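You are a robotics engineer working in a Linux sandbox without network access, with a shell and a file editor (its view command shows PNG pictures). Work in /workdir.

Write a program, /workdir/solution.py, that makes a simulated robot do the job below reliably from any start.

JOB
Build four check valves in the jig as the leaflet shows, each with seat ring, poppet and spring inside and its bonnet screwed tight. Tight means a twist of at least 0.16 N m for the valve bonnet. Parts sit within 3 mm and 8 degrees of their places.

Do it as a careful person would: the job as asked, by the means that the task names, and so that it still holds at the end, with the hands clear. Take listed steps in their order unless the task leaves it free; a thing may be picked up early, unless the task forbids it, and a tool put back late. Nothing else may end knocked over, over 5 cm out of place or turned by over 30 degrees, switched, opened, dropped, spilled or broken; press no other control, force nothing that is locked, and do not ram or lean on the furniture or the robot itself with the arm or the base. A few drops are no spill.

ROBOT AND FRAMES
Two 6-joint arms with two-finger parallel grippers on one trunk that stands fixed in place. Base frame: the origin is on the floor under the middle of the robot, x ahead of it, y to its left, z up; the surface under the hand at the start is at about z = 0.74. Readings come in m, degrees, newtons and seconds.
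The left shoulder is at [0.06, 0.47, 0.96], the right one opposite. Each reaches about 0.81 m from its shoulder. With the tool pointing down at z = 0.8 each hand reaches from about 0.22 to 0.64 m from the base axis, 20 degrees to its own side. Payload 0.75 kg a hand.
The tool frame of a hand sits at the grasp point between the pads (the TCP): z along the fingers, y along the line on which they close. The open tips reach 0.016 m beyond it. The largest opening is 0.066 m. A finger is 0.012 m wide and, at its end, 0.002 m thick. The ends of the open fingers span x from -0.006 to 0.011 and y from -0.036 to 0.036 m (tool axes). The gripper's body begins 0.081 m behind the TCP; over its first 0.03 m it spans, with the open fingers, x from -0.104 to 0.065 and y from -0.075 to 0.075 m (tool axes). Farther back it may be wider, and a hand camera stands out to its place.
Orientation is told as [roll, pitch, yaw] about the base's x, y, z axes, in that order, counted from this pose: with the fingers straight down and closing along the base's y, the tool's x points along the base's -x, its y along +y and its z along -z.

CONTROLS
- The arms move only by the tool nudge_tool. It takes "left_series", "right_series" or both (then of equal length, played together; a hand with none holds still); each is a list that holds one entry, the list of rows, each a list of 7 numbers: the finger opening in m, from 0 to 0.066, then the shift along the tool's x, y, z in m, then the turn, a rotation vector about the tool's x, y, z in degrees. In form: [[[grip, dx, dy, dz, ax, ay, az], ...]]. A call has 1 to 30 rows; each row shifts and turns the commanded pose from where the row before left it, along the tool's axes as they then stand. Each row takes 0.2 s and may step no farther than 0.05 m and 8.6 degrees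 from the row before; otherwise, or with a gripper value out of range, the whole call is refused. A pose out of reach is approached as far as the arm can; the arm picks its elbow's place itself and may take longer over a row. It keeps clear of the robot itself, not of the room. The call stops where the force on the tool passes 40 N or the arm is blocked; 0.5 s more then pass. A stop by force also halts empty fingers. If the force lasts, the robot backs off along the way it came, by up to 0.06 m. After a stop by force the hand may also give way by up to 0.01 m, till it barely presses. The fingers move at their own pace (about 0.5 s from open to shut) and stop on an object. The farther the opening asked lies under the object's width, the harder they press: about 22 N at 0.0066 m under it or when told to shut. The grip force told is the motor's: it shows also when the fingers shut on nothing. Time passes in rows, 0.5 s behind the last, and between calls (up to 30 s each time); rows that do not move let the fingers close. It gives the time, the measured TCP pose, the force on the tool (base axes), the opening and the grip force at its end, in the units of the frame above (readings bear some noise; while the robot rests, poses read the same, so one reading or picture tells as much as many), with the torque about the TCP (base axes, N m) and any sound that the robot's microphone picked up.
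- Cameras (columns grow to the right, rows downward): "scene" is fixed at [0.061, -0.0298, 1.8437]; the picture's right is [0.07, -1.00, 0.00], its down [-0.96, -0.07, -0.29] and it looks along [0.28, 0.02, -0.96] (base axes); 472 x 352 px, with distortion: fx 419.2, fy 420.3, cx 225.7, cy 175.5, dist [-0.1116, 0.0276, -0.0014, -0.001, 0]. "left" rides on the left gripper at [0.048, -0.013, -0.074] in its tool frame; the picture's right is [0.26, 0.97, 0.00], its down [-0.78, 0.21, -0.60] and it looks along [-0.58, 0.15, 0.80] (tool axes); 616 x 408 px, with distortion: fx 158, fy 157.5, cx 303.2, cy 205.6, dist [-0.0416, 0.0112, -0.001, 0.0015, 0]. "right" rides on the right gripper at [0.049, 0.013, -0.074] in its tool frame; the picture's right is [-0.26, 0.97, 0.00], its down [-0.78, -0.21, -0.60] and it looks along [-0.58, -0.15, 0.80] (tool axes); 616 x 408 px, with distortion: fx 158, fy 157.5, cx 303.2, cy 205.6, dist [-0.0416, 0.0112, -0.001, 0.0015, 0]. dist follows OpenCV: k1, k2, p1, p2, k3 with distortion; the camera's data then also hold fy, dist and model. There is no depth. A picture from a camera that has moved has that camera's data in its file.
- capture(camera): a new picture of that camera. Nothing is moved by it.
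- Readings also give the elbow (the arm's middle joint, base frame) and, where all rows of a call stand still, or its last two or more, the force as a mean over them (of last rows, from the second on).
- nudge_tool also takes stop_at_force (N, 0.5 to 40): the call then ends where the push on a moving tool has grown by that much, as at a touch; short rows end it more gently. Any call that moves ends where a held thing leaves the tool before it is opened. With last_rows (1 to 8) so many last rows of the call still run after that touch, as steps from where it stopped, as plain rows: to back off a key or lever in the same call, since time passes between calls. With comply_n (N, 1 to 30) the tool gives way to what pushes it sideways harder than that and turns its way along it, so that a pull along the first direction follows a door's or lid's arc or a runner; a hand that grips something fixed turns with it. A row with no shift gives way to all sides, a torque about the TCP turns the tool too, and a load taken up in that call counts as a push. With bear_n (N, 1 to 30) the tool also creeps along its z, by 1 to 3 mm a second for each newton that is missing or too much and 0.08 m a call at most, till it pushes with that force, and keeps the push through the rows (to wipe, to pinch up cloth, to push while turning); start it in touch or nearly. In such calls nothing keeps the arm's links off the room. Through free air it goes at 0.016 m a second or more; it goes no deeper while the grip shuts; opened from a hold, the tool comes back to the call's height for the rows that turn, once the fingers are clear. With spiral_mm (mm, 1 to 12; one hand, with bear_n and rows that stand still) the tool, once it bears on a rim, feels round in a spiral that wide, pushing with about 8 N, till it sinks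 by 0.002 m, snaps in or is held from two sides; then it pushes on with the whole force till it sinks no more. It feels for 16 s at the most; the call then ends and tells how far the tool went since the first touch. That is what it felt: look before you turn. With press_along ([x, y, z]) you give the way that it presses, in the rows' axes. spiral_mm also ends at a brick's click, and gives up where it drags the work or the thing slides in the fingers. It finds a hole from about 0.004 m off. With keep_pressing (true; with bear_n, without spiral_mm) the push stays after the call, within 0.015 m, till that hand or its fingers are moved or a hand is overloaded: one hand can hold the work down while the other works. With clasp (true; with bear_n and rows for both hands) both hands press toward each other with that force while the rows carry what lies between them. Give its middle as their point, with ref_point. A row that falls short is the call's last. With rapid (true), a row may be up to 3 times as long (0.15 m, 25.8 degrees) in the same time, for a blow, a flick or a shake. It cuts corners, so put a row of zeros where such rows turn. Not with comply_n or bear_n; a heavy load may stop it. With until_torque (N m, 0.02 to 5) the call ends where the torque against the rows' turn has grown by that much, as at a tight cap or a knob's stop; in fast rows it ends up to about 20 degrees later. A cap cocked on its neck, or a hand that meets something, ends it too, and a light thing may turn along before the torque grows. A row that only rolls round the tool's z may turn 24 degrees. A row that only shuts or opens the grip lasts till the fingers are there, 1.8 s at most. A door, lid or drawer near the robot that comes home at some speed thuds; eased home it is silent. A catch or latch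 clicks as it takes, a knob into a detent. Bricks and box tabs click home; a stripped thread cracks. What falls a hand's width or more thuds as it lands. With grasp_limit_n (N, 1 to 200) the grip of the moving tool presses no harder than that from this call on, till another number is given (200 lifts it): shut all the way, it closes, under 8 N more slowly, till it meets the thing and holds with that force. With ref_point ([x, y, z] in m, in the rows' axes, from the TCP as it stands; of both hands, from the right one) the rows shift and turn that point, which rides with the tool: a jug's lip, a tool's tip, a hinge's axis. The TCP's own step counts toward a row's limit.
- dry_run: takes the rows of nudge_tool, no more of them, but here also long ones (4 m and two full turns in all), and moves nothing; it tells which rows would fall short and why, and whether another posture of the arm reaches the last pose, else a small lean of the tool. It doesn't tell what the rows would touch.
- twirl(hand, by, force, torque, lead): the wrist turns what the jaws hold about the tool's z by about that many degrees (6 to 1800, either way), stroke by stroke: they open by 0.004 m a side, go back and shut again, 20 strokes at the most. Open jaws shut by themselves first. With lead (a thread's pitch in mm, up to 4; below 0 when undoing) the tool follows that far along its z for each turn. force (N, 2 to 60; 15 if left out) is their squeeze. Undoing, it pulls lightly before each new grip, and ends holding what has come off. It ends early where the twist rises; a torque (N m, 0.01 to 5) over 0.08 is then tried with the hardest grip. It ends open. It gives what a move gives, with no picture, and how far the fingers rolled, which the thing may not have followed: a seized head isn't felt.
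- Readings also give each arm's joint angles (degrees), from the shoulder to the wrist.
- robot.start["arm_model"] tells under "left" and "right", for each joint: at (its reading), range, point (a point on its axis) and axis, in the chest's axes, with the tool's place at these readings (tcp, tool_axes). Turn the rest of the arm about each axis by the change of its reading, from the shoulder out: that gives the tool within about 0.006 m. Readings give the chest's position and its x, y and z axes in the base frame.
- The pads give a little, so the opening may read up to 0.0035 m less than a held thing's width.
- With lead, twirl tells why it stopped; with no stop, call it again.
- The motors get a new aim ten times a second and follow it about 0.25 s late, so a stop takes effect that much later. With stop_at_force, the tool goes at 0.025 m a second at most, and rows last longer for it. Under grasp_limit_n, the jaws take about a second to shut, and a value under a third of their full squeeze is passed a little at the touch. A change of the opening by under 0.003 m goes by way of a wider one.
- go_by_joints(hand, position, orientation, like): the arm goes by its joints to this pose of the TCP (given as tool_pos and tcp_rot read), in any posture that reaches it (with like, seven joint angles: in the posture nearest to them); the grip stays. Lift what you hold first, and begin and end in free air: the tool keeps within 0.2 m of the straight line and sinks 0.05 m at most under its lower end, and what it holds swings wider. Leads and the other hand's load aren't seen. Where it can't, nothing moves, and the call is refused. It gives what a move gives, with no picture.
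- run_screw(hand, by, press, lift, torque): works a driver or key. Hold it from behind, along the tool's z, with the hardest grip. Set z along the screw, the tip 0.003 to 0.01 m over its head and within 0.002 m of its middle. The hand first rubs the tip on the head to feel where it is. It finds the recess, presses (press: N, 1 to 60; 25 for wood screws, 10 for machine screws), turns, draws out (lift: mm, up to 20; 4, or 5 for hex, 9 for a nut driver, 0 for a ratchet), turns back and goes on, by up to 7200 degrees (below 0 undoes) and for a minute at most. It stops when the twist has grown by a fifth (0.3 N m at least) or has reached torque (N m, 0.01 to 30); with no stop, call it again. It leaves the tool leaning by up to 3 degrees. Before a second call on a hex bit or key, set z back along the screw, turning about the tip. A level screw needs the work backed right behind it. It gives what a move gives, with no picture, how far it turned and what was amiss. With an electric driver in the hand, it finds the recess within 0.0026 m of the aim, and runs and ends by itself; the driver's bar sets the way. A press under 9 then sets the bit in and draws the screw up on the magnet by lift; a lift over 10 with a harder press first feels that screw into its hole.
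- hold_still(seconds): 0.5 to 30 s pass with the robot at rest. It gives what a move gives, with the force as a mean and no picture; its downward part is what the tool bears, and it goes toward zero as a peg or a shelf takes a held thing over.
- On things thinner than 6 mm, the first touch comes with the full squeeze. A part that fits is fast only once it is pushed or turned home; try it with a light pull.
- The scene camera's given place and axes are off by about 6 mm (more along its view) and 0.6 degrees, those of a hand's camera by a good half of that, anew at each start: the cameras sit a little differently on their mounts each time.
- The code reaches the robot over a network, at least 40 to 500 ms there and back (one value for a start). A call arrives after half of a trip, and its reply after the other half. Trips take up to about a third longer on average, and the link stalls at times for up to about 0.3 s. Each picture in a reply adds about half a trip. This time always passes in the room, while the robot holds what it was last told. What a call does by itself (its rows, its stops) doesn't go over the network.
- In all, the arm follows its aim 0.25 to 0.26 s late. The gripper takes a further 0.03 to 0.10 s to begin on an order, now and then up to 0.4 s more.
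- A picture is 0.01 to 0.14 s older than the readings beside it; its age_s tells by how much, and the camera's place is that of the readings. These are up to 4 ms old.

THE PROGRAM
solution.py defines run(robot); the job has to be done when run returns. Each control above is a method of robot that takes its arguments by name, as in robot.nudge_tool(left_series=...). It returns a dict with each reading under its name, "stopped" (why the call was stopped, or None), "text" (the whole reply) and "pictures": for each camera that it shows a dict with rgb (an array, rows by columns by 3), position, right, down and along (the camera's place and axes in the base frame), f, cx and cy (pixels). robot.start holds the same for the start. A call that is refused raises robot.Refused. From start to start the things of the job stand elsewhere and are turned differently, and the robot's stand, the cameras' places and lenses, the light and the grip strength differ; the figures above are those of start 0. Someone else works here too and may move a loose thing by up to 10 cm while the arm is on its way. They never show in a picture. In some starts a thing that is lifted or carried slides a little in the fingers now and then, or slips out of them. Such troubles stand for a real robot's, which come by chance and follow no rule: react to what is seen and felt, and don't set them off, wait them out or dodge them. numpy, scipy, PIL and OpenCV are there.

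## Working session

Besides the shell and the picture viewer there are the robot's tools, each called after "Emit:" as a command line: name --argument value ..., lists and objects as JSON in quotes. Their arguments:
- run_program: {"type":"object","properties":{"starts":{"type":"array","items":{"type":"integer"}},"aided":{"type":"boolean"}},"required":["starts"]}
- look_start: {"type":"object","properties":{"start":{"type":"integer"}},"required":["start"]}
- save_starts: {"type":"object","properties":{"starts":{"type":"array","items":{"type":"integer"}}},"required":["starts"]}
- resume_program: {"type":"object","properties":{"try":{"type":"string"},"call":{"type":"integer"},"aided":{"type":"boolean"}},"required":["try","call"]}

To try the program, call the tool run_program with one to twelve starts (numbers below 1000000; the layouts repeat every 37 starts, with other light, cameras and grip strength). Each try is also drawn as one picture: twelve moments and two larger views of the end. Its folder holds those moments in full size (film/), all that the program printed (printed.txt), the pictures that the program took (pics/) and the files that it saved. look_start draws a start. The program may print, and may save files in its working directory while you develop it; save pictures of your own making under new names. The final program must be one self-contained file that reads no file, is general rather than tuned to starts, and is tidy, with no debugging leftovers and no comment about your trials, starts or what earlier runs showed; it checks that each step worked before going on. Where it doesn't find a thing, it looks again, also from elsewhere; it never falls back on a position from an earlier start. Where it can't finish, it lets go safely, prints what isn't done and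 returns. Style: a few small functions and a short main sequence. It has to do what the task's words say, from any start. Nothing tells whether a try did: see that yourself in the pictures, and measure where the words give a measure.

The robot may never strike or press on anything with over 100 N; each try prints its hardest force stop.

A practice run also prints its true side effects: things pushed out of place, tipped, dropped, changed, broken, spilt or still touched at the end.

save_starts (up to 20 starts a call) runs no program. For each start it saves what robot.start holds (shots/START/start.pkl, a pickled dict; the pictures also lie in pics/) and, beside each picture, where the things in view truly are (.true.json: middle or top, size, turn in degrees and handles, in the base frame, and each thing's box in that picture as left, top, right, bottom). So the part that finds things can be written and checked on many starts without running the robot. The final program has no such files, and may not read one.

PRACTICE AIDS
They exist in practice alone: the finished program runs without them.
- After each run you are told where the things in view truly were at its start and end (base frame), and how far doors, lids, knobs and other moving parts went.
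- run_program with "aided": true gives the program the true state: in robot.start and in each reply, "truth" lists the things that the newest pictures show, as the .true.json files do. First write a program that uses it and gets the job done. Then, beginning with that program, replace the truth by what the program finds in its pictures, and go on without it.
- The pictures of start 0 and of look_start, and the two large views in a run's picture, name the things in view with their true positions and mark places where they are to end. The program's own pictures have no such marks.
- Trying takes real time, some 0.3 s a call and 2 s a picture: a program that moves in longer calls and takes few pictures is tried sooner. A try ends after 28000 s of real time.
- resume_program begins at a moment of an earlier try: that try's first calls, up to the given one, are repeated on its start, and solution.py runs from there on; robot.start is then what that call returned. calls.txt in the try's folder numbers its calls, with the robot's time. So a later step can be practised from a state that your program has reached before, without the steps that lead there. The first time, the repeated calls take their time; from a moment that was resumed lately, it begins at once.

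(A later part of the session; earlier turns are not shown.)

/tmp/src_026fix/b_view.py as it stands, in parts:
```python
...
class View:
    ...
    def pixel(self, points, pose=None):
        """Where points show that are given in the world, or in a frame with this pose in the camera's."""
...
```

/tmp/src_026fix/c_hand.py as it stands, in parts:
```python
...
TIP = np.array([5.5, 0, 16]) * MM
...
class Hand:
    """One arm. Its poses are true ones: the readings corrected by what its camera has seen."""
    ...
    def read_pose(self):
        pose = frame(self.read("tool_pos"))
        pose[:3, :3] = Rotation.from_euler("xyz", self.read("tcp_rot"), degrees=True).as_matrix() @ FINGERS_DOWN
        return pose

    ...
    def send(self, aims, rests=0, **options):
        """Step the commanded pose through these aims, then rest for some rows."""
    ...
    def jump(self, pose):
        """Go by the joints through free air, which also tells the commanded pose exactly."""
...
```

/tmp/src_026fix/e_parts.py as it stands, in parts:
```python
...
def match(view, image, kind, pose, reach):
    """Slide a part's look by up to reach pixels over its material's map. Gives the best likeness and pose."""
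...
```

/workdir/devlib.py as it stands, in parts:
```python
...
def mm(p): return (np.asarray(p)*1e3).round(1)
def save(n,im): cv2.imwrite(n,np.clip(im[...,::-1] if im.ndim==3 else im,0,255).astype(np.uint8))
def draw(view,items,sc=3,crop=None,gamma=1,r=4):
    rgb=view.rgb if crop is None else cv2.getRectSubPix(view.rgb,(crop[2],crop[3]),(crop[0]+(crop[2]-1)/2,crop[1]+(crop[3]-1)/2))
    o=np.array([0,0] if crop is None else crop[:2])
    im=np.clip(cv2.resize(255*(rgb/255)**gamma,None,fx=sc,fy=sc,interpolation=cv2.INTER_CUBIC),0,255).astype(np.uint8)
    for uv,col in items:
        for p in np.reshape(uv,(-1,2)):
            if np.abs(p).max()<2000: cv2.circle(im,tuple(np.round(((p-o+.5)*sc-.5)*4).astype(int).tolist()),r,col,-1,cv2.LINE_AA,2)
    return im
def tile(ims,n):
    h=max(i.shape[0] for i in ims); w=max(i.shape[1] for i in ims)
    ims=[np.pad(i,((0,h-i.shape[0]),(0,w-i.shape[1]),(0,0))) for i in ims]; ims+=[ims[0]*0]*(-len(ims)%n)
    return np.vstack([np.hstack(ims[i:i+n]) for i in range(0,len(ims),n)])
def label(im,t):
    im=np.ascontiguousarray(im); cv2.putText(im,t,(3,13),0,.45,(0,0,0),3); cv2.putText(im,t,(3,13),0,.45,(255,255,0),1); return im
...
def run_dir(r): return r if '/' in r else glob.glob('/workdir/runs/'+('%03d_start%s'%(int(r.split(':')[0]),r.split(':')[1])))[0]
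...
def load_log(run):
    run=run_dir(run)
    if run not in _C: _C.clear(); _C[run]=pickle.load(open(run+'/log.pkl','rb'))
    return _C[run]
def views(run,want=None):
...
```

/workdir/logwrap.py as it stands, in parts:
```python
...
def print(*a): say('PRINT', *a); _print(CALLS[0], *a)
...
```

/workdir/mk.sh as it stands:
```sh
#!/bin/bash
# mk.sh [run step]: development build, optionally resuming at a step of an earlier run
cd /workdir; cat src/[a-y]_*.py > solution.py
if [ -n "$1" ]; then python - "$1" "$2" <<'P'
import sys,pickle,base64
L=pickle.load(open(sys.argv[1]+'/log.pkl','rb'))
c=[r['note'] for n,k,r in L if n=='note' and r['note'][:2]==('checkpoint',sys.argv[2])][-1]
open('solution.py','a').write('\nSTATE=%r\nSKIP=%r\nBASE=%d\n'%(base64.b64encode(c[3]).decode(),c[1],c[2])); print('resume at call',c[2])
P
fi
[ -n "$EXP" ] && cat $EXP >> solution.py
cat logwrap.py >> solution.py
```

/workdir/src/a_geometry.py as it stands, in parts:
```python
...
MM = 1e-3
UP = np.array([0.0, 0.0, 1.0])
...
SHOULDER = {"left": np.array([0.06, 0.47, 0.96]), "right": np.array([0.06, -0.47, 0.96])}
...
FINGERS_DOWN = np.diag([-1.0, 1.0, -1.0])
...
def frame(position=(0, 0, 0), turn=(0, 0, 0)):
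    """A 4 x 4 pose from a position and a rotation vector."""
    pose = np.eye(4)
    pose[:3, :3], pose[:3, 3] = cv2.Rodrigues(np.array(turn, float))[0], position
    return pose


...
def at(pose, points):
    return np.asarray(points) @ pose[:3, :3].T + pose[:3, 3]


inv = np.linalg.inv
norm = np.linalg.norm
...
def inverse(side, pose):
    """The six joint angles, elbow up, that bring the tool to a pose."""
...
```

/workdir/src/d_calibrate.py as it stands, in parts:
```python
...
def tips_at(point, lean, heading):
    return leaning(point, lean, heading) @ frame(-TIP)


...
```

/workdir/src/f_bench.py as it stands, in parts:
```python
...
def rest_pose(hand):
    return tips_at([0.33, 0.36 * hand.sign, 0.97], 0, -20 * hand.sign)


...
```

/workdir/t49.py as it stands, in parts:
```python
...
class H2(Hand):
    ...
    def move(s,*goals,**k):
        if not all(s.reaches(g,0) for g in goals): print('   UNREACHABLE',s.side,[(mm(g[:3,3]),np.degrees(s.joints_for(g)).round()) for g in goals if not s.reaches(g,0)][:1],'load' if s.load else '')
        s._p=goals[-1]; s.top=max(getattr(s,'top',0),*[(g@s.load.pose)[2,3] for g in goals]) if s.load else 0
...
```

Emit:
run_program --starts '[1,2,3]'

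```text
start 1: the program ran to its end; ended at 138 s after 126 calls; force stops 0; side effects: none; picture: runs/028_start1/film.png
truly, at the start (base frame, m): valve body middle [0.359, 0.04, 0.76], turned -26.0 degrees; valve body middle [0.318, -0.038, 0.76], turned 168.0 degrees; valve body middle [0.557, 0.258, 0.764], turned -174.0 degrees; valve body middle [0.596, 0.054, 0.76], turned 1.0 degrees; seat ring middle [0.607, -0.118, 0.744], turned 48.0 degrees; seat ring middle [0.32, -0.391, 0.744], turned -17.0 degrees; seat ring middle [0.412, -0.17, 0.744], turned 170.0 degrees; seat ring middle [0.351, -0.101, 0.744], turned 160.0 degrees; poppet middle [0.668, -0.376, 0.753], turned -111.0 degrees; poppet middle [0.444, -0.477, 0.753], turned 28.0 degrees; poppet middle [0.394, -0.028, 0.753], turned 118.0 degrees; poppet middle [0.381, -0.312, 0.757], turned 101.0 degrees; valve spring middle [0.651, -0.303, 0.75], turned -53.0 degrees; valve spring middle [0.361, -0.466, 0.75], turned -158.0 degrees; valve spring middle [0.484, -0.483, 0.75], turned -50.0 degrees; valve spring middle [0.372, -0.366, 0.754], turned -141.0 degrees
truly, at the end (base frame, m): valve body middle [0.359, 0.04, 0.76], turned -26.0 degrees; valve body middle [0.318, -0.038, 0.76], turned 168.0 degrees; valve body middle [0.557, 0.258, 0.764], turned -174.0 degrees; valve body middle [0.596, 0.054, 0.76], turned 1.0 degrees; seat ring middle [0.607, -0.118, 0.744], turned 48.0 degrees; seat ring middle [0.32, -0.391, 0.744], turned -17.0 degrees; seat ring middle [0.412, -0.17, 0.744], turned 170.0 degrees; seat ring middle [0.351, -0.101, 0.744], turned 160.0 degrees; poppet middle [0.668, -0.376, 0.753], turned -111.0 degrees; poppet middle [0.444, -0.477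, 0.753], turned 28.0 degrees; poppet middle [0.394, -0.028, 0.753], turned 118.0 degrees; poppet middle [0.381, -0.312, 0.757], turned 101.0 degrees; valve spring middle [0.651, -0.303, 0.75], turned -53.0 degrees; valve spring middle [0.361, -0.466, 0.75], turned -158.0 degrees; valve spring middle [0.484, -0.483, 0.75], turned -50.0 degrees; valve spring middle [0.372, -0.366, 0.754], turned -141.0 degrees

start 2: the program ran to its end; ended at 130 s after 126 calls; force stops 0; side effects: none; picture: runs/028_start2/film.png
truly, at the start (base frame, m): valve body middle [0.546, 0.066, 0.76], turned -77.0 degrees; valve body middle [0.438, 0.177, 0.764], turned 151.0 degrees; valve body middle [0.317, 0.115, 0.76], turned -1.0 degrees; valve body middle [0.536, 0.192, 0.764], turned 144.0 degrees; seat ring middle [0.652, -0.33, 0.744], turned -168.0 degrees; seat ring middle [0.395, -0.397, 0.744], turned 31.0 degrees; seat ring middle [0.324, 0.043, 0.744], turned 80.0 degrees; seat ring middle [0.596, -0.294, 0.744], turned -154.0 degrees; poppet middle [0.433, -0.341, 0.757], turned -100.0 degrees; poppet middle [0.316, -0.104, 0.753], turned -94.0 degrees; poppet middle [0.533, -0.155, 0.753], turned -58.0 degrees; poppet middle [0.561, -0.075, 0.753], turned -137.0 degrees; valve spring middle [0.391, -0.045, 0.75], turned -175.0 degrees; valve spring middle [0.264, -0.098, 0.75], turned 114.0 degrees; valve spring middle [0.395, -0.167, 0.75], turned -161.0 degrees; valve spring middle [0.412, -0.235, 0.754], turned 84.0 degrees
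truly, at the end (base frame, m): valve body middle [0.546, 0.066, 0.76], turned -77.0 degrees; valve body middle [0.438, 0.177, 0.764], turned 151.0 degrees; valve body middle [0.317, 0.115, 0.76], turned -1.0 degrees; valve body middle [0.536, 0.192, 0.764], turned 144.0 degrees; seat ring middle [0.652, -0.33, 0.744], turned -168.0 degrees; seat ring middle [0.395, -0.397, 0.744], turned 31.0 degrees; seat ring middle [0.324, 0.043, 0.744], turned 80.0 degrees; seat ring middle [0.596, -0.294, 0.744], turned -154.0 degrees; poppet middle [0.433, -0.341, 0.757], turned -100.0 degrees; poppet middle [0.316, -0.104, 0.753], turned -94.0 degrees; poppet middle [0.533, -0.155, 0.753], turned -58.0 degrees; poppet middle [0.561, -0.075, 0.753], turned -137.0 degrees; valve spring middle [0.391, -0.045, 0.75], turned -175.0 degrees; valve spring middle [0.264, -0.098, 0.75], turned 114.0 degrees; valve spring middle [0.395, -0.167, 0.75], turned -161.0 degrees; valve spring middle [0.412, -0.235, 0.754], turned 84.0 degrees

start 3: the program ran to its end; ended at 149 s after 126 calls; force stops 0; side effects: none; picture: runs/028_start3/film.png
truly, at the start (base frame, m): valve body middle [0.412, 0.045, 0.76], turned -1.0 degrees; valve body middle [0.423, -0.046, 0.76], turned 44.0 degrees; valve body middle [0.396, 0.188, 0.76], turned 28.0 degrees; valve body middle [0.76, 0.297, 0.76], turned 93.0 degrees; seat ring middle [0.417, 0.132, 0.744], turned 138.0 degrees; seat ring middle [0.337, -0.064, 0.744], turned 95.0 degrees; seat ring middle [0.311, 0.046, 0.744], turned -68.0 degrees; seat ring middle [0.517, -0.338, 0.744], turned 147.0 degrees; poppet middle [0.365, 0.004, 0.753], turned 132.0 degrees; poppet middle [0.642, -0.382, 0.753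], turned -3.0 degrees; poppet middle [0.607, -0.082, 0.753], turned -88.0 degrees; poppet middle [0.421, -0.239, 0.757], turned -125.0 degrees; valve spring middle [0.37, 0.113, 0.75], turned 18.0 degrees; valve spring middle [0.366, -0.248, 0.754], turned -147.0 degrees; valve spring middle [0.615, -0.017, 0.75], turned -150.0 degrees; valve spring middle [0.433, -0.137, 0.754], turned -146.0 degrees
truly, at the end (base frame, m): valve body middle [0.412, 0.045, 0.76], turned -1.0 degrees; valve body middle [0.423, -0.046, 0.76], turned 44.0 degrees; valve body middle [0.396, 0.188, 0.76], turned 28.0 degrees; valve body middle [0.76, 0.297, 0.76], turned 93.0 degrees; seat ring middle [0.417, 0.132, 0.744], turned 138.0 degrees; seat ring middle [0.337, -0.064, 0.744], turned 95.0 degrees; seat ring middle [0.311, 0.046, 0.744], turned -68.0 degrees; seat ring middle [0.517, -0.338, 0.744], turned 147.0 degrees; poppet middle [0.365, 0.004, 0.753], turned 132.0 degrees; poppet middle [0.642, -0.382, 0.753], turned -3.0 degrees; poppet middle [0.421, -0.239, 0.757], turned -125.0 degrees; valve spring middle [0.37, 0.113, 0.75], turned 18.0 degrees; valve spring middle [0.366, -0.248, 0.754], turned -147.0 degrees; valve spring middle [0.433, -0.137, 0.754], turned -146.0 degrees; valve bonnet middle [0.518, 0.336, 0.767], turned -60.0 degrees; valve bonnet middle [0.319, 0.383, 0.763], turned -114.0 degrees
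```

```bash
cd /workdir; cat > t61.py <<'E'
import pickle,numpy as np,sys
np.set_printoptions(precision=2,suppress=True,linewidth=200)
O=pickle.load(open(sys.argv[1]+'/out.pkl','rb'))
for s,k,aim,a,b,F in O:
    if s==sys.argv[2]: print('%3d'%k,'q',a,' lead',aim-a,' later',(b-a) if np.abs(b-a).max()>0.004 else '')
E
python t61.py runs/028_start1 left; python t61.py runs/028_start2 right | cut -c1-110
```

```text
  1 q [ 0.07  0.19  0.21 -0.08  0.01  0.15]  lead [-0.14 -0.23 -0.78  0.27 -0.03 -0.14]  later 
  2 q [0.08 0.63 0.24 0.11 0.05 0.1 ]  lead [-0.08 -0.39 -0.63  0.2   0.02 -0.02]  later 
  3 q [ 0.05  0.75  0.19  0.57 -0.06 -0.28]  lead [ 0.03 -0.2  -0.44 -0.16  0.24  0.47]  later 
  4 q [ 0.01  1.14  0.19  0.51  0.33 -0.16]  lead [ 0.15 -0.28 -0.3  -0.01 -0.05  0.46]  later [ 0.05  0.12  0.05 -0.05 -0.1   0.05]
  5 q [0.04 1.25 0.39 0.51 0.22 0.24]  lead [ 0.2  -0.09 -0.36  0.08  0.16  0.17]  later 
  6 q [0.23 1.55 0.58 0.28 0.28 0.76]  lead [ 0.09 -0.09 -0.38  0.43  0.18 -0.27]  later 
  7 q [0.25 1.86 0.72 0.62 0.17 0.44]  lead [ 0.15 -0.12 -0.37  0.18  0.4   0.16]  later 
  8 q [0.27 2.3  0.72 0.88 0.38 0.55]  lead [ 0.21 -0.25 -0.24  0.03  0.3   0.15]  later [-0.01  0.06 -0.03  0.05  0.12 -0.05]
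  7 q [0.29 2.39 0.71 0.76 0.73 0.74]  lead [ 0.12 -0.64 -0.37  0.04 -0.15 -0.14]  later 
  6 q [0.29 2.41 0.63 0.52 0.81 0.76]  lead [ 0.04 -0.95 -0.44  0.18 -0.33 -0.26]  later 
  5 q [0.3  2.42 0.56 0.52 0.28 0.58]  lead [-0.05 -1.26 -0.52  0.08  0.09 -0.17]  later 
  4 q [0.29 2.32 0.67 0.55 0.05 0.36]  lead [-0.13 -1.46 -0.78 -0.05  0.22 -0.06]  later [-0.02  0.03 -0.09 -0.01  0.07  0.  ]
  3 q [0.24 2.35 0.6  0.49 0.08 0.28]  lead [-0.16 -1.79 -0.87 -0.09  0.1  -0.09]  later 
  2 q [ 0.08  2.37  0.51  0.44  0.03 -0.08]  lead [-0.07 -2.11 -0.91 -0.13  0.04  0.17]  later 
  1 q [ 0.08  2.36 -0.14  0.12  0.38  0.11]  lead [-0.15 -2.4  -0.41  0.07 -0.41 -0.1 ]  later 
  0 q [ 0.06  2.3  -0.07 -0.25  0.2   0.19]  lead [-0.22 -2.65 -0.62  0.35 -0.34 -0.3 ]  later [-0.04 -0.03 -0.06  0.07  0.01 -0.07]
 -1 q [ 0.01  2.2  -0.2  -0.2   0.24 -0.12]  lead [-0.25 -2.84 -0.68  0.19 -0.44 -0.08]  later 
 -2 q [ 0.    1.99 -0.26 -0.64 -0.04  0.25]  lead [-0.31 -2.95 -0.75  0.53 -0.29 -0.54]  later 
 -3 q [-0.19  1.54 -0.29 -0.56 -0.18 -0.06]  lead [-0.2  -2.79 -0.86  0.36 -0.24 -0.33]  later 
 -4 q [-0.36  1.33 -0.51 -0.22 -0.29 -0.73]  lead [-0.12 -2.88 -0.8  -0.09 -0.23  0.23]  later [-0.   -0.09 -0.04 -0.08 -0.01  0.09]
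 -5 q [-0.46  1.04 -0.6  -0.56 -0.5  -0.48]  lead [-0.09 -2.9  -0.84  0.16 -0.14 -0.12]  later 
 -6 q [-0.4   1.01 -0.88 -0.79 -0.4  -0.46]  lead [-0.23 -3.17 -0.7   0.29 -0.35 -0.25]  later 
 -7 q [-0.45  0.63 -1.13 -0.63 -0.37 -0.74]  lead [-0.26 -3.08 -0.64  0.02 -0.45 -0.06]  later 
 -8 q [-0.55  0.39 -1.36 -0.71 -0.51 -0.92]  lead [-0.25 -3.13 -0.56  0.01 -0.41  0.02]  later [-0.08 -0.12 -0.07  0.04 -0.02 -0.06]
 -9 q [-0.67 -0.06 -1.49 -1.12 -0.67 -0.58]  lead [-0.21 -2.98 -0.57  0.32 -0.36 -0.43]  later 
-10 q [-0.66 -0.08 -2.1  -1.38 -0.6  -0.67]  lead [-0.29 -3.27 -0.09  0.48 -0.54 -0.43]  later 
-11 q [-0.8  -0.63 -2.1  -1.54 -0.82 -0.69]  lead [-0.24 -3.   -0.28  0.54 -0.39 -0.51]  later 
-12 q [-0.99 -0.64 -2.62 -1.35 -0.54 -1.13]  lead [-0.13 -3.3   0.11  0.26 -0.79 -0.18]  later [-0.01 -0.08  0.03  0.05 -0.27  0.07]
-11 q [-1.04 -0.8  -2.61 -1.3  -0.85 -1.23]  lead [ 0.01 -2.84  0.26  0.31 -0.38  0.02]  later 
-10 q [-0.99 -0.84 -2.29 -0.71 -0.98 -1.35]  lead [ 0.03 -2.51  0.08 -0.19 -0.15  0.24]  later 
 -9 q [-1.03 -0.83 -2.03 -0.71 -0.99 -0.95]  lead [ 0.16 -2.21 -0.04 -0.1  -0.03 -0.04]  later 
 -8 q [-0.9  -0.88 -1.45 -1.09 -1.02 -0.6 ]  lead [ 0.1  -1.87 -0.46  0.4   0.1  -0.3 ]  later [-0.   -0.01  0.04  0.08  0.   -0.16]
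 -7 q [-0.87 -0.87 -1.46 -0.74 -0.96 -0.58]  lead [ 0.16 -1.56 -0.32  0.14  0.15 -0.22]  later 
 -6 q [-0.88 -0.87 -1.45 -0.38 -0.94 -1.03]  lead [ 0.24 -1.29 -0.14 -0.11  0.2   0.32]  later 
 -5 q [-0.67 -0.86 -1.43 -0.52 -0.78 -0.67]  lead [ 0.11 -0.99 -0.03  0.12  0.15  0.07]  later 
 -4 q [-0.66 -0.86 -1.44 -0.55 -0.41 -0.48]  lead [ 0.19 -0.67  0.11  0.24 -0.11 -0.01]  later [-0.02  0.    0.09  0.17 -0.03 -0.16]
 -3 q [-0.6  -0.87 -0.82 -0.3  -0.59 -0.42]  lead [ 0.21 -0.38 -0.33  0.1   0.16  0.01]  later 
 -2 q [-0.5  -0.82 -0.79 -0.12 -0.47 -0.39]  lead [ 0.18 -0.12 -0.23  0.02  0.14  0.1 ]  later 
 -1 q [-0.37 -0.38 -0.76 -0.12 -0.37 -0.22]  lead [ 0.13 -0.27 -0.08  0.12  0.13  0.01]  later 
  0 q [-0.37 -0.1  -0.51  0.01 -0.3  -0.26]  lead [ 0.22 -0.24 -0.19  0.09  0.16  0.16]  later [ 0.03  0.09 -0.02  0.04  0.06 -0.02]
  1 q [-0.15  0.12 -0.52 -0.34 -0.19  0.23]  lead [ 0.07 -0.16 -0.05  0.54  0.18 -0.23]  later 
  2 q [-0.08  0.52 -0.36 -0.21 -0.02  0.26]  lead [ 0.09 -0.26 -0.06  0.51  0.1  -0.16]  later 
  3 q [-0.1   0.76 -0.02  0.64 -0.05 -0.08]  lead [ 0.18 -0.2  -0.24 -0.23  0.22  0.27]  later 
  4 q [0.04 1.09 0.01 0.37 0.15 0.27]  lead [ 0.13 -0.23 -0.12  0.13  0.12  0.03]  later [ 0.02  0.13  0.11  0.24 -0.05 -0.04]
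  5 q [0.17 1.36 0.2  0.44 0.14 0.51]  lead [ 0.08 -0.21 -0.16  0.15  0.23 -0.09]  later 
  6 q [0.21 1.71 0.27 0.41 0.26 0.67]  lead [ 0.12 -0.27 -0.06  0.3   0.21 -0.17]  later 
  7 q [0.2  1.93 0.37 0.45 0.4  0.76]  lead [ 0.2  -0.17 -0.03  0.36  0.17 -0.17]  later 
  8 q [0.37 2.17 0.51 0.39 0.55 0.98]  lead [ 0.11 -0.11 -0.02  0.52  0.12 -0.28]  later [-0.01  0.07 -0.02  0.06  0.09 -0.06]
  1 q [ 0.15  0.23  0.16  0.04 -0.05  0.16]  lead [ 0.09 -0.26 -0.73  0.16  0.24 -0.16]  later 
  2 q [ 0.26  0.34  0.13  0.08 -0.01  0.25]  lead [ 0.06 -0.08 -0.55  0.22  0.31 -0.15]  later 
  3 q [0.43 0.74 0.13 0.1  0.03 0.39]  lead [-0.03 -0.16 -0.43  0.3   0.38 -0.19]  later 
  4 q [0.44 1.1  0.28 0.45 0.3  0.32]  lead [ 0.03 -0.22 -0.43  0.05  0.22 -0.03]  later [ 0.02  0.07 -0.09 -0
  5 q [0.5  1.52 0.15 0.44 0.53 0.36]  lead [ 0.06 -0.36 -0.12  0.16  0.05  0.04]  later 
  6 q [0.69 1.82 0.28 0.41 0.41 0.54]  lead [-0.05 -0.34 -0.13  0.29  0.3  -0.04]  later 
  7 q [0.73 2.14 0.23 0.53 0.61 0.61]  lead [-0.01 -0.36  0.08  0.28  0.19 -0.02]  later 
  8 q [0.69 2.35 0.52 0.82 0.54 0.52]  lead [ 0.12 -0.29 -0.04  0.08  0.37  0.18]  later [-0.02  0.01  0.11  0
  7 q [0.67 2.43 0.55 0.85 0.65 0.49]  lead [ 0.06 -0.65 -0.24 -0.04  0.15  0.11]  later 
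  6 q [0.69 2.41 0.61 0.72 0.67 0.47]  lead [-0.05 -0.94 -0.43 -0.02  0.02  0.03]  later 
  5 q [0.6  2.42 0.58 0.73 0.7  0.37]  lead [-0.03 -1.27 -0.54 -0.13 -0.11  0.03]  later 
  4 q [0.58 2.42 0.43 0.48 0.65 0.36]  lead [-0.1  -1.54 -0.59  0.02 -0.13 -0.06]  later [-0.06 -0.06  0.06  0
  3 q [0.49 2.4  0.4  0.35 0.55 0.23]  lead [-0.09 -1.83 -0.68  0.05 -0.15 -0.03]  later 
  2 q [0.42 2.36 0.42 0.24 0.32 0.2 ]  lead [-0.1  -2.08 -0.87  0.06 -0.01 -0.1 ]  later 
  1 q [0.34 2.32 0.03 0.3  0.34 0.12]  lead [-0.09 -2.36 -0.59 -0.1  -0.15 -0.11]  later 
  0 q [0.32 2.29 0.02 0.02 0.27 0.12]  lead [-0.15 -2.62 -0.77  0.08 -0.16 -0.21]  later [ 0.02 -0.02 -0.05 -0
 -1 q [ 0.3   2.23 -0.18 -0.    0.09  0.02]  lead [-0.22 -2.87 -0.7   0.01 -0.08 -0.23]  later 
 -2 q [ 0.17  2.17 -0.3  -0.02  0.05  0.01]  lead [-0.17 -3.1  -0.73 -0.08 -0.16 -0.3 ]  later 
 -3 q [ 0.16  1.76 -0.56 -0.33 -0.15  0.07]  lead [-0.24 -2.97 -0.66  0.14 -0.04 -0.47]  later 
 -4 q [ 0.03  1.64 -1.09 -0.21  0.01 -0.06]  lead [-0.18 -3.17 -0.24 -0.08 -0.31 -0.45]  later [-0.03 -0.03 -0
 -5 q [-0.04  1.22 -1.17 -0.46 -0.24 -0.48]  lead [-0.2  -3.04 -0.34  0.06 -0.15 -0.13]  later 
 -6 q [-0.17  1.18 -1.24 -0.39 -0.21 -0.62]  lead [-0.14 -3.3  -0.42 -0.1  -0.27 -0.08]  later 
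 -7 q [-0.23  0.89 -1.55 -0.41 -0.27 -0.72]  lead [-0.16 -3.32 -0.22 -0.19 -0.34 -0.07]  later 
 -8 q [-0.31  0.66 -1.64 -0.7  -0.27 -0.75]  lead [-0.17 -3.38 -0.3  -0.   -0.42 -0.15]  later [ 0.03 -0.08  0
 -9 q [-0.34 -0.02 -1.76 -0.81 -0.72 -0.75]  lead [-0.22 -2.99 -0.35  0.01 -0.07 -0.25]  later 
-10 q [-0.46 -0.08 -1.87 -0.74 -0.63 -0.88]  lead [-0.18 -3.24 -0.39 -0.16 -0.26 -0.22]  later 
-11 q [-0.47 -0.58 -1.67 -1.03 -1.11 -0.92]  lead [-0.25 -3.06 -0.7   0.03  0.11 -0.28]  later 
-12 q [-0.65 -0.59 -2.12 -1.11 -0.9  -1.03]  lead [-0.15 -3.34 -0.42  0.   -0.19 -0.27]  later [-0.06 -0.32  0
-11 q [-0.72 -0.93 -2.03 -0.99 -1.05 -1.21]  lead [ 0.   -2.7  -0.36 -0.02  0.06  0.01]  later 
-10 q [-0.69 -0.99 -1.92 -1.05 -1.23 -1.15]  lead [ 0.05 -2.34 -0.3   0.15  0.32  0.06]  later 
 -9 q [-0.66 -0.94 -1.9  -0.99 -0.95 -1.17]  lead [ 0.1  -2.08 -0.2   0.19  0.16  0.17]  later 
 -8 q [-0.64 -0.96 -1.7  -0.98 -0.91 -1.18]  lead [ 0.17 -1.76 -0.25  0.28  0.22  0.28]  later [ 0.02 -0.05  0
 -7 q [-0.55 -0.99 -1.56 -0.63 -0.86 -1.14]  lead [ 0.15 -1.44 -0.22  0.03  0.26  0.35]  later 
 -6 q [-0.36 -0.96 -1.31 -0.6  -0.8  -1.  ]  lead [ 0.04 -1.16 -0.33  0.11  0.31  0.29]  later 
 -5 q [-0.34 -0.95 -0.77 -0.42 -0.83 -0.52]  lead [ 0.1  -0.87 -0.73  0.02  0.44 -0.08]  later 
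 -4 q [-0.1  -0.98 -0.83 -0.52 -0.23 -0.16]  lead [-0.05 -0.55 -0.51  0.23 -0.06 -0.34]  later [ 0.01  0.   -0
 -3 q [-0.06 -0.95 -0.85 -0.46 -0.21 -0.05]  lead [-0.02 -0.27 -0.34  0.26  0.01 -0.36]  later 
 -2 q [-0.01 -0.93 -0.23 -0.29 -0.68 -0.12]  lead [ 0.02 -0.01 -0.79  0.19  0.58 -0.17]  later 
 -1 q [ 0.04 -0.72 -0.16 -0.1  -0.67 -0.07]  lead [ 0.03  0.1  -0.73  0.1   0.68 -0.14]  later 
  0 q [ 0.06 -0.23 -0.22  0.05 -0.18 -0.05]  lead [ 0.1  -0.12 -0.49  0.05  0.27 -0.04]  later [ 0.01 -0.    0
  1 q [ 0.15 -0.08 -0.22 -0.01 -0.02  0.14]  lead [ 0.1   0.05 -0.36  0.21  0.22 -0.13]  later 
  2 q [ 0.13  0.63 -0.07  0.29  0.3   0.04]  lead [ 0.19 -0.37 -0.36  0.01  0.    0.07]  later 
  3 q [ 0.25  0.73 -0.06  0.33  0.32  0.13]  lead [ 0.15 -0.15 -0.23  0.07  0.09  0.06]  later 
  4 q [0.37 1.07 0.06 0.36 0.3  0.2 ]  lead [ 0.11 -0.2  -0.18  0.15  0.2   0.09]  later [ 0.05  0.1  -0.01 -0
  5 q [0.51 1.76 0.09 0.44 0.9  0.37]  lead [ 0.05 -0.58 -0.09  0.16 -0.29  0.02]  later 
  6 q [0.52 1.81 0.27 0.65 0.74 0.29]  lead [ 0.12 -0.34 -0.09  0.05 -0.05  0.22]  later 
  7 q [0.69 1.78 0.82 0.58 0.62 0.44]  lead [ 0.03 -0.02 -0.48  0.23  0.18  0.15]  later 
  8 q [0.72 2.48 0.73 0.77 1.14 0.48]  lead [ 0.08 -0.4  -0.28  0.13 -0.23  0.22]  later [ 0.02  0.03 -0.05 -0
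```

```bash
cd /workdir; cat > t62.py <<'E'
from devlib import *
L=load_log(sys.argv[1]); 
def rp(r,s):
    p=frame(r[s+'_tool_pos']); p[:3,:3]=Rotation.from_euler('xyz',r[s+'_tcp_rot'],degrees=True).as_matrix()@FINGERS_DOWN; return p
np.set_printoptions(precision=2)
for n,k,r in L[1:]:
    if n=='nudge_tool' and 10<r['call']<45:
        s='left'; q=np.array(r[s+'_joint angles']); p=rp(r,s); qq=np.degrees(inverse(s,p))
        print(r['call'],len(k['left_series'][0]),mm(p[:3,3]),r[s+'_tcp_rot'],q,qq, '| right',mm(r['right_tool_pos']),r['right_tcp_rot'])
E
python t62.py 28:1
```

```text
11 1 [494.9  61.2 848. ] [2.7, -27.2, -25.4] [ 47.4  40.7   0.   73.5 -18.4  42.8  33.6] [-47.33  40.65  73.64  18.43  42.66 -33.65] | right [ 476.3 -357.2  988.6] [0.0, 0.6, 0.0]
12 3 [494.8  61.5 847.5] [2.8, -27.1, -25.4] [ 47.3  40.8   0.   73.5 -18.4  42.8  33.6] [-47.34  40.7   73.61  18.49  42.77 -33.7 ] | right [ 476.3 -357.2  988.6] [0.0, 0.6, 0.0]
13 1 [494.2  62.2 846.7] [2.9, -26.8, -25.5] [ 47.3  40.8   0.   73.5 -18.3  43.1  33.4] [-47.32  40.73  73.62  18.32  43.   -33.46] | right [ 476.3 -357.2  988.6] [0.0, 0.6, 0.0]
14 1 [493.9  61.9 846.7] [2.7, -26.7, -25.3] [ 47.3  40.8   0.   73.5 -18.1  43.1  33.4] [-47.31  40.75  73.55  18.07  43.08 -33.44] | right [ 476.3 -357.3  988.6] [0.0, 0.6, 0.0]
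15 1 [495.   60.2 847.7] [2.3, -27.2, -25.1] [ 47.3  40.8   0.   73.4 -18.   42.7  33.5] [-47.3   40.76  73.48  18.07  42.56 -33.62] | right [ 476.3 -357.3  988.6] [0.0, 0.6, 0.0]
16 1 [495.1  59.8 848.3] [2.1, -27.4, -24.9] [ 47.3  40.8   0.   73.4 -18.   42.5  33.7] [-47.31  40.67  73.59  18.1   42.32 -33.84] | right [ 476.3 -357.3  988.6] [0.0, 0.6, 0.0]
17 3 [495.1  59.5 848.5] [2.1, -27.4, -24.9] [ 47.3  40.8   0.   73.4 -18.   42.4  33.8] [-47.34  40.69  73.5   18.09  42.39 -33.84] | right [ 476.3 -357.3  988.6] [0.1, 0.6, 0.0]
18 1 [494.8  59.2 848.4] [2.0, -27.4, -24.8] [ 47.4  40.8   0.   73.3 -17.9  42.5  33.8] [-47.36  40.69  73.52  18.05  42.35 -33.92] | right [ 476.3 -357.3  988.7] [0.1, 0.6, 0.0]
19 1 [493.9  57.4 848.8] [1.7, -27.5, -24.5] [ 47.5  40.7   0.   73.3 -17.9  42.5  34.2] [-47.53  40.71  73.42  17.99  42.3  -34.28] | right [ 476.3 -357.3  988.7] [0.1, 0.6, 0.0]
20 1 [495.1  55.5 852.3] [1.4, -27.7, -24.3] [ 47.5  40.7   0.   72.8 -17.7  42.7  34.1] [-47.52  40.7   72.77  17.67  42.65 -34.09] | right [ 476.3 -357.3  988.7] [0.1, 0.6, -0.1]
21 1 [494.4  54.6 852.5] [1.0, -27.7, -24.1] [ 47.6  40.7   0.   72.7 -17.3  42.6  33.9] [-47.54  40.64  72.84  17.31  42.48 -34.01] | right [ 476.3 -357.3  988.7] [0.1, 0.6, -0.1]
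22 3 [494.5  54.2 853.2] [1.0, -27.8, -24.1] [ 47.6  40.7   0.   72.7 -17.2  42.6  33.9] [-47.58  40.61  72.79  17.38  42.49 -34.08] | right [ 476.3 -357.3  988.7] [0.1, 0.6, -0.1]
23 1 [494.6  53.7 854.3] [0.8, -27.9, -23.8] [ 47.6  40.6   0.   72.6 -17.3  42.6  34.2] [-47.6   40.55  72.71  17.35  42.52 -34.32] | right [ 476.3 -357.3  988.7] [0.1, 0.6, -0.1]
24 1 [494.6  51.8 856.9] [0.3, -28.2, -23.8] [ 47.6  40.4   0.   72.5 -16.8  42.4  33.8] [-47.6   40.34  72.66  16.91  42.24 -33.95] | right [ 476.3 -357.3  988.7] [0.1, 0.6, -0.1]
25 1 [494.2  49.3 862.2] [-0.1, -28.8, -23.6] [ 47.8  40.    0.   72.4 -17.   42.3  34.2] [-47.8   39.88  72.62  16.99  42.1  -34.26] | right [ 476.3 -357.3  988.7] [0.1, 0.6, -0.1]
26 1 [494.7  47.1 866.1] [-0.4, -29.4, -23.2] [ 48.   39.7   0.   72.3 -17.3  42.   34.9] [-47.97  39.68  72.41  17.33  41.99 -34.93] | right [ 476.3 -357.3  988.7] [0.1, 0.6, -0.1]
27 3 [494.8  46.7 867.3] [-0.5, -29.5, -23.2] [ 48.   39.6   0.   72.3 -17.3  42.   34.9] [-47.97  39.58  72.37  17.25  41.98 -34.84] | right [ 476.3 -357.3  988.7] [0.1, 0.6, -0.1]
28 1 [494.3  44.6 869.9] [-0.9, -29.8, -23.2] [ 48.   39.4   0.   72.1 -16.8  41.9  34.4] [-48.07  39.38  72.31  16.99  41.77 -34.68] | right [ 476.3 -357.3  988.7] [0.1, 0.6, -0.1]
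29 1 [495.1  44.  871.7] [-1.2, -29.9, -22.9] [ 48.   39.4   0.   72.  -16.7  41.9  34.5] [-48.01  39.35  72.04  16.76  41.88 -34.66] | right [ 476.3 -357.3  988.7] [0.1, 0.6, -0.1]
30 1 [496.2  42.6 877.4] [-1.5, -30.5, -22.6] [ 48.1  39.    0.   71.8 -16.9  41.9  34.8] [-48.06  38.98  71.78  16.92  41.91 -34.94] | right [ 476.3 -357.3  988.7] [0.1, 0.6, -0.1]
31 1 [496.5  40.3 881.6] [-2.0, -31.0, -22.3] [ 48.2  38.8   0.   71.4 -16.7  41.9  34.9] [-48.15  38.74  71.56  16.85  41.77 -35.12] | right [ 476.3 -357.3  988.8] [0.1, 0.6, -0.1]
32 3 [496.3  39.3 883.4] [-2.1, -31.2, -22.3] [ 48.3  38.7   0.   71.4 -16.9  41.8  35.2] [-48.24  38.62  71.49  16.89  41.75 -35.18] | right [ 476.3 -357.3  988.8] [0.1, 0.6, -0.1]
33 1 [495.9  37.5 887.3] [-2.6, -31.5, -22.3] [ 48.3  38.4   0.   71.3 -16.4  41.8  34.7] [-48.27  38.28  71.43  16.43  41.61 -34.78] | right [ 476.3 -357.3  988.8] [0.1, 0.6, -0.1]
34 1 [497.3  35.2 891.3] [-3.2, -31.9, -21.8] [ 48.3  38.3   0.   70.7 -16.2  41.8  34.8] [-48.27  38.27  70.81  16.17  41.67 -34.87] | right [ 476.3 -357.3  988.8] [0.1, 0.6, -0.1]
35 1 [496.7  32.9 897.5] [-3.8, -32.5, -21.6] [ 48.4  37.8   0.   70.7 -16.   41.6  34.9] [-48.4   37.71  70.82  16.01  41.46 -34.89] | right [ 476.3 -357.3  988.8] [0.1, 0.6, -0.1]
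36 1 [496.8  30.7 900.8] [-4.0, -32.8, -21.3] [ 48.6  37.7   0.   70.2 -16.2  41.8  35.3] [-48.59  37.7   70.3   16.21  41.74 -35.33] | right [ 476.3 -357.3  988.8] [0.1, 0.6, -0.1]
37 3 [497.2  30.  902. ] [-4.1, -33.1, -21.4] [ 48.6  37.7   0.   70.2 -16.2  41.6  35.2] [-48.6   37.62  70.32  16.26  41.46 -35.26] | right [ 476.3 -357.3  988.8] [0.1, 0.6, -0.1]
38 1 [497.   29.4 903. ] [-4.3, -33.2, -21.2] [ 48.6  37.6   0.   70.2 -16.2  41.4  35.3] [-48.65  37.54  70.3   16.25  41.42 -35.43] | right [ 476.3 -357.3  988.8] [0.1, 0.6, -0.1]
39 1 [497.7  31.3 901.8] [-3.7, -33.3, -21.6] [ 48.6  37.6   0.   70.5 -16.9  41.4  35.6] [-48.59  37.5   70.63  16.84  41.29 -35.55] | right [ 476.3 -357.3  988.8] [0.1, 0.6, -0.1]
40 1 [496.6  31.8 900. ] [-3.3, -33.1, -22.2] [ 48.6  37.5   0.   70.8 -16.7  41.3  35. ] [-48.64  37.51  70.88  16.85  41.28 -35.15] | right [ 476.3 -357.3  988.8] [0.1, 0.6, -0.1]
41 1 [495.2  34.2 896.4] [-3.2, -32.5, -22.3] [ 48.5  37.5   0.   71.3 -16.4  41.3  34.7] [-48.51  37.46  71.47  16.46  41.26 -34.8 ] | right [ 476.3 -357.3  988.8] [0.1, 0.6, -0.1]
42 3 [495.2  34.4 896.3] [-3.2, -32.5, -22.2] [ 48.5  37.5   0.   71.4 -16.4  41.3  34.7] [-48.51  37.45  71.51  16.54  41.26 -34.96] | right [ 476.3 -357.3  988.8] [0.1, 0.6, -0.1]
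43 1 [496.   35.  896.5] [-2.8, -32.6, -22.6] [ 48.5  37.5   0.   71.4 -16.8  41.4  34.7] [-48.48  37.47  71.45  16.81  41.32 -34.78] | right [ 476.3 -357.3  988.8] [0.1, 0.6, -0.1]
44 1 [496.5  35.5 896.6] [-2.7, -32.7, -22.4] [ 48.5  37.5   0.   71.4 -17.1  41.4  35.2] [-48.49  37.47  71.47  17.17  41.34 -35.23] | right [ 476.3 -357.3  988.8] [0.1, 0.6, -0.1]
```

```bash
cd /workdir; cat > e14.py <<'E'

def run(robot):
    hands = [Hand(robot, side) for side in SHOULDER]
    out = []
    h = hands[0]
    h.jump(rest_pose(h))
    pose = tips_at([0.5, 0.05, 0.92], 25, -25)
    h.move(frame(0.03*UP) @ pose, pose, rests=2)
    def rec(tag): out.append((tag, at(h.aim, TIP), at(h.read_pose(), TIP), np.degrees(inverse(h.side, h.aim)), np.degrees(h.joints), h.reading['time_s']))
    def go(d, n=1, rests=0, **o): h.send([frame(np.array(d) * MM * (k + 1) / n) @ h.aim for k in range(n)], rests, **o)
    for k in range(8): h.send([], 1); rec('zero')
    for k in range(14): go([0, 0, 0.15 * (-1) ** k]); rec('tiny')
    for k in range(14): go([0, 0, -0.5]); rec('half')
    for k in range(14): go([0, 0, -0.5], 1, 4); rec('half+rest')
    for k in range(10): go([0, 0, -1], 5); rec('five')
    for k in range(10): go([0, 0, -1], 1, stop_at_force=30); rec('stopf')
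    for k in range(10): go([0, 0, -3], 1); rec('three')
    pickle.dump(out, open('out.pkl', 'wb'))
E
EXP=e14.py ./mk.sh; cat > t61.py <<'E'
import pickle,numpy as np,sys
np.set_printoptions(precision=2,suppress=True,linewidth=200)
O=pickle.load(open(sys.argv[1]+'/out.pkl','rb'))
for tag,a,p,qa,q,t in O: print('%-10s'%tag,'%.1f'%t,'miss',(p-a)*1e3,'lead',qa-q)
E
```

```text
(no output)
```

Emit:
run_program --starts '[1]'

```text
start 1: the program ran to its end; ended at 96 s after 82 calls; force stops 0; side effects: none; picture: runs/029_start1/film.png
truly, at the start (base frame, m): valve body middle [0.359, 0.04, 0.76], turned -26.0 degrees; valve body middle [0.318, -0.038, 0.76], turned 168.0 degrees; valve body middle [0.557, 0.258, 0.764], turned -174.0 degrees; valve body middle [0.596, 0.054, 0.76], turned 1.0 degrees; seat ring middle [0.607, -0.118, 0.744], turned 48.0 degrees; seat ring middle [0.32, -0.391, 0.744], turned -17.0 degrees; seat ring middle [0.412, -0.17, 0.744], turned 170.0 degrees; seat ring middle [0.351, -0.101, 0.744], turned 160.0 degrees; poppet middle [0.668, -0.376, 0.753], turned -111.0 degrees; poppet middle [0.444, -0.477, 0.753], turned 28.0 degrees; poppet middle [0.394, -0.028, 0.753], turned 118.0 degrees; poppet middle [0.381, -0.312, 0.757], turned 101.0 degrees; valve spring middle [0.651, -0.303, 0.75], turned -53.0 degrees; valve spring middle [0.361, -0.466, 0.75], turned -158.0 degrees; valve spring middle [0.484, -0.483, 0.75], turned -50.0 degrees; valve spring middle [0.372, -0.366, 0.754], turned -141.0 degrees
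truly, at the end (base frame, m): valve body middle [0.359, 0.04, 0.76], turned -26.0 degrees; valve body middle [0.318, -0.038, 0.76], turned 168.0 degrees; valve body middle [0.557, 0.258, 0.764], turned -174.0 degrees; valve body middle [0.596, 0.054, 0.76], turned 1.0 degrees; seat ring middle [0.607, -0.118, 0.744], turned 48.0 degrees; seat ring middle [0.32, -0.391, 0.744], turned -17.0 degrees; seat ring middle [0.412, -0.17, 0.744], turned 170.0 degrees; seat ring middle [0.351, -0.101, 0.744], turned 160.0 degrees; poppet middle [0.668, -0.376, 0.753], turned -111.0 degrees; poppet middle [0.444, -0.477, 0.753], turned 28.0 degrees; poppet middle [0.394, -0.028, 0.753], turned 118.0 degrees; poppet middle [0.381, -0.312, 0.757], turned 101.0 degrees; valve spring middle [0.651, -0.303, 0.75], turned -53.0 degrees; valve spring middle [0.361, -0.466, 0.75], turned -158.0 degrees; valve spring middle [0.484, -0.483, 0.75], turned -50.0 degrees; valve spring middle [0.372, -0.366, 0.754], turned -141.0 degrees
```

```bash
cd /workdir; python t61.py runs/029_start1
```

```text
zero       8.8 miss [-0.1   2.35 -3.62] lead [-0.26 -0.13 -0.28  0.38 -0.1  -0.06]
zero       9.7 miss [-0.23  2.37 -4.12] lead [-0.26 -0.2  -0.23  0.43 -0.17 -0.09]
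zero       10.5 miss [-0.33  2.37 -4.52] lead [-0.25 -0.2  -0.31  0.42 -0.09 -0.06]
zero       11.4 miss [-0.53  2.37 -4.72] lead [-0.24 -0.17 -0.4   0.4  -0.04 -0.03]
zero       12.2 miss [-0.66  2.38 -5.03] lead [-0.24 -0.23 -0.32  0.46 -0.15 -0.07]
zero       13.1 miss [-0.84  2.5  -5.23] lead [-0.2  -0.22 -0.38  0.33 -0.15  0.05]
zero       13.9 miss [-0.94  2.5  -5.53] lead [-0.19 -0.21 -0.45  0.32 -0.09  0.07]
zero       14.8 miss [-0.75  2.6  -5.93] lead [-0.23 -0.23 -0.5   0.37 -0.   -0.07]
tiny       15.6 miss [-0.82  2.63 -6.36] lead [-0.24 -0.3  -0.43  0.42 -0.09 -0.11]
tiny       16.5 miss [-0.87  2.61 -6.43] lead [-0.23 -0.3  -0.44  0.42 -0.08 -0.1 ]
tiny       17.3 miss [-1.22  2.43 -6.76] lead [-0.19 -0.29 -0.53  0.39 -0.01 -0.04]
tiny       18.2 miss [-1.27  2.41 -6.83] lead [-0.19 -0.28 -0.55  0.39  0.   -0.03]
tiny       19.1 miss [-1.32  2.33 -7.16] lead [-0.18 -0.3  -0.58  0.38  0.05 -0.01]
tiny       19.9 miss [-1.17  2.31 -7.23] lead [-0.19 -0.33 -0.54  0.39  0.04 -0.02]
tiny       20.8 miss [-1.34  2.35 -7.56] lead [-0.19 -0.38 -0.49  0.44 -0.05 -0.05]
tiny       21.7 miss [-1.3   2.23 -7.63] lead [-0.18 -0.41 -0.45  0.44 -0.06 -0.05]
tiny       22.5 miss [-1.43  2.27 -7.86] lead [-0.14 -0.43 -0.47  0.31 -0.08  0.06]
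tiny       23.4 miss [-1.29  2.25 -7.93] lead [-0.15 -0.46 -0.43  0.31 -0.09  0.05]
tiny       24.2 miss [-1.33  2.27 -8.26] lead [-0.15 -0.46 -0.49  0.3  -0.02  0.07]
tiny       25.1 miss [-1.39  2.15 -8.23] lead [-0.13 -0.47 -0.46  0.3  -0.04  0.08]
tiny       25.9 miss [-1.43  2.17 -8.56] lead [-0.13 -0.47 -0.53  0.29  0.02  0.09]
tiny       26.8 miss [-1.59  2.15 -8.43] lead [-0.13 -0.43 -0.57  0.34  0.04 -0.02]
half       27.6 miss [-1.72  2.07 -7.99] lead [-0.12 -0.41 -0.52  0.34 -0.03 -0.02]
half       28.5 miss [-1.75  2.08 -7.66] lead [-0.1  -0.4  -0.47  0.29 -0.11  0.1 ]
half       29.3 miss [-1.81  2.11 -7.32] lead [-0.11 -0.45 -0.29  0.36 -0.32  0.04]
half       30.2 miss [-1.71  1.92 -6.98] lead [-0.09 -0.42 -0.32  0.31 -0.25  0.08]
half       31.0 miss [-1.53  1.59 -6.44] lead [-0.11 -0.38 -0.31  0.37 -0.16  0.03]
half       31.9 miss [-1.46  1.51 -6.1 ] lead [-0.1  -0.39 -0.22  0.38 -0.23  0.01]
half       32.7 miss [-1.49  1.53 -5.87] lead [-0.1  -0.38 -0.2   0.38 -0.26  0.01]
half       33.6 miss [-1.11  1.   -5.33] lead [-0.12 -0.41 -0.07  0.46 -0.23 -0.06]
half       34.5 miss [-1.13  1.15 -5.19] lead [-0.09 -0.41 -0.04  0.34 -0.3   0.02]
half       35.3 miss [-1.26  1.36 -4.95] lead [-0.1  -0.34 -0.12  0.34 -0.29  0.01]
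half       36.1 miss [-1.29  1.38 -4.71] lead [-0.11 -0.31 -0.12  0.4  -0.3  -0.12]
half       37.0 miss [-1.47  1.62 -5.58] lead [-0.13 -0.43 -0.02  0.46 -0.47 -0.08]
half       37.9 miss [-1.28  1.32 -5.24] lead [-0.1  -0.43  0.02  0.41 -0.42 -0.03]
half       38.7 miss [-1.31  1.34 -5.  ] lead [-0.1  -0.41  0.03  0.41 -0.46 -0.04]
half+rest  40.4 miss [-1.34  1.35 -6.27] lead [-0.1  -0.46 -0.13  0.39 -0.25  0.  ]
half+rest  42.0 miss [-1.47  1.47 -6.23] lead [-0.1  -0.42 -0.2   0.38 -0.22  0.01]
half+rest  43.7 miss [-1.73  1.5  -7.4 ] lead [-0.1  -0.49 -0.27  0.42 -0.18  0.02]
half+rest  45.4 miss [-1.95  1.64 -7.46] lead [-0.05 -0.47 -0.32  0.29 -0.2   0.13]
half+rest  47.1 miss [-1.22  2.32 -6.72] lead [-0.05 -0.45 -0.22 -0.03 -0.33  0.2 ]
half+rest  48.7 miss [-1.35  2.13 -6.48] lead [-0.02 -0.46 -0.17 -0.04 -0.38  0.22]
half+rest  50.4 miss [-1.38  1.95 -6.14] lead [-0.01 -0.47 -0.08 -0.03 -0.46  0.22]
half+rest  52.1 miss [-1.17  1.31 -6.2 ] lead [ 0.01 -0.45 -0.2  -0.05 -0.15  0.26]
half+rest  53.7 miss [-1.31  1.37 -6.17] lead [ 0.03 -0.5  -0.06 -0.06 -0.35  0.18]
half+rest  55.4 miss [-1.45  1.28 -5.93] lead [ 0.05 -0.49 -0.04 -0.06 -0.38  0.19]
half+rest  57.0 miss [-1.48  1.2  -5.89] lead [ 0.06 -0.49 -0.02 -0.06 -0.4   0.2 ]
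half+rest  58.7 miss [-1.72  1.09 -6.45] lead [ 0.05 -0.47 -0.18  0.03 -0.22  0.15]
half+rest  60.3 miss [-1.74  1.53 -7.02] lead [ 0.05 -0.45 -0.32 -0.09 -0.15  0.25]
half+rest  62.0 miss [-1.87  1.55 -6.88] lead [ 0.06 -0.42 -0.35 -0.1  -0.15  0.26]
five       63.6 miss [-1.59  1.36 -6.09] lead [ 0.05 -0.46 -0.12 -0.07 -0.33  0.21]
five       65.3 miss [-1.92  1.37 -6.11] lead [ 0.08 -0.41 -0.21 -0.09 -0.3   0.25]
five       67.0 miss [-1.94  1.29 -5.52] lead [ 0.09 -0.4  -0.12 -0.08 -0.4   0.23]
five       68.6 miss [-1.55  0.96 -4.94] lead [ 0.05 -0.39 -0.05  0.   -0.34  0.15]
five       70.3 miss [-1.59  0.91 -5.66] lead [ 0.09 -0.53  0.09 -0.07 -0.48  0.21]
five       71.9 miss [-1.71  1.23 -6.47] lead [ 0.07 -0.5  -0.13 -0.08 -0.29  0.24]
five       73.6 miss [-1.73  1.04 -6.09] lead [ 0.09 -0.51 -0.03 -0.08 -0.38  0.24]
five       75.2 miss [-2.03  1.34 -6.7 ] lead [ 0.1  -0.38 -0.42 -0.18 -0.04  0.35]
five       76.9 miss [-1.98  1.57 -6.52] lead [ 0.07 -0.41 -0.3  -0.09 -0.21  0.26]
five       78.5 miss [-1.87  1.37 -5.83] lead [ 0.09 -0.36 -0.29 -0.15 -0.19  0.3 ]
stopf      79.4 miss [-2.01  1.46 -6.05] lead [ 0.05 -0.3  -0.43 -0.04 -0.05  0.21]
stopf      80.3 miss [-2.25  1.41 -6.16] lead [ 0.1  -0.38 -0.28 -0.1  -0.26  0.28]
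stopf      81.1 miss [-1.96  1.08 -5.48] lead [ 0.08 -0.35 -0.23 -0.03 -0.2   0.21]
stopf      82.0 miss [-1.97  1.12 -4.69] lead [ 0.11 -0.33 -0.11 -0.13 -0.39  0.28]
stopf      82.8 miss [-1.47  0.7  -4.1 ] lead [ 0.08 -0.35  0.02 -0.05 -0.36  0.19]
stopf      83.7 miss [-1.6   0.81 -3.52] lead [ 0.08 -0.29  0.01 -0.04 -0.41  0.17]
stopf      84.6 miss [-2.12  1.33 -4.64] lead [ 0.09 -0.18 -0.4  -0.09 -0.12  0.25]
stopf      85.4 miss [-2.27  1.55 -4.15] lead [ 0.07 -0.16 -0.32 -0.01 -0.31  0.17]
stopf      86.3 miss [-2.19  1.27 -4.97] lead [ 0.08 -0.26 -0.28 -0.02 -0.24  0.21]
stopf      87.1 miss [-2.23  1.41 -4.79] lead [ 0.08 -0.31 -0.14 -0.02 -0.45  0.1 ]
three      88.0 miss [-1.06  0.43 -3.38] lead [ 0.05 -0.34  0.1   0.04 -0.31  0.09]
three      88.8 miss [-1.84  1.06 -3.39] lead [ 0.1  -0.15 -0.25 -0.12 -0.21  0.25]
three      89.7 miss [-1.52  1.36 -3.19] lead [ 0.07 -0.15 -0.2  -0.15 -0.27  0.32]
three      90.5 miss [-1.33  0.54 -3.49] lead [ 0.06 -0.29 -0.    0.03 -0.26  0.11]
three      91.4 miss [-1.71  1.04 -3.4 ] lead [ 0.05 -0.15 -0.24  0.02 -0.16  0.13]
three      92.2 miss [-1.49  0.77 -3.4 ] lead [ 0.09 -0.26 -0.04 -0.1  -0.3   0.23]
three      93.2 miss [-1.88  1.37 -3.9 ] lead [ 0.08 -0.15 -0.35 -0.13 -0.11  0.26]
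three      94.0 miss [-1.68  1.05 -3.31] lead [ 0.05 -0.16 -0.21  0.02 -0.18  0.12]
three      94.9 miss [-1.92  1.34 -4.72] lead [ 0.08 -0.42  0.07 -0.04 -0.57  0.18]
three      95.8 miss [-1.27  0.69 -3.72] lead [ 0.07 -0.4   0.19 -0.01 -0.47  0.13]
```

```bash
cd /workdir; cat > t63.py <<'E'
from devlib import *
import re
def placed(run,name):
    out=[]
    for l in open(run_dir(run)+'/log.txt'):
        m=re.match(r'(\d+) +placed (\w+)',l)
        if m and m.group(2)==name: out.append(int(m.group(1)))
    return out
if __name__=='__main__':
    ims=[]; name=sys.argv[1]
    for s in sys.argv[2:]:
        run='27:'+s
        for v in views(run,set(placed(run,name))):
            f=[n for n in v.notes if n[0]=='fit'][-1]
            u=v.pixel(np.array([0,0,0.01]),f[2]); eye=inv(f[2])[:3,3]
            ims.append(label(draw(v,[],2.4,(int(u[0])-32,int(u[1])-40,64,70)),'%s %d %.2f %d'%(s,v.call,f[3],np.degrees(np.arctan2(norm(eye[:2]),eye[2])))))
    save('v/a.png',tile(ims,9))
E
python t63.py seat 13 17 19 20 21 22 23 24
```

```text
(no output)
```

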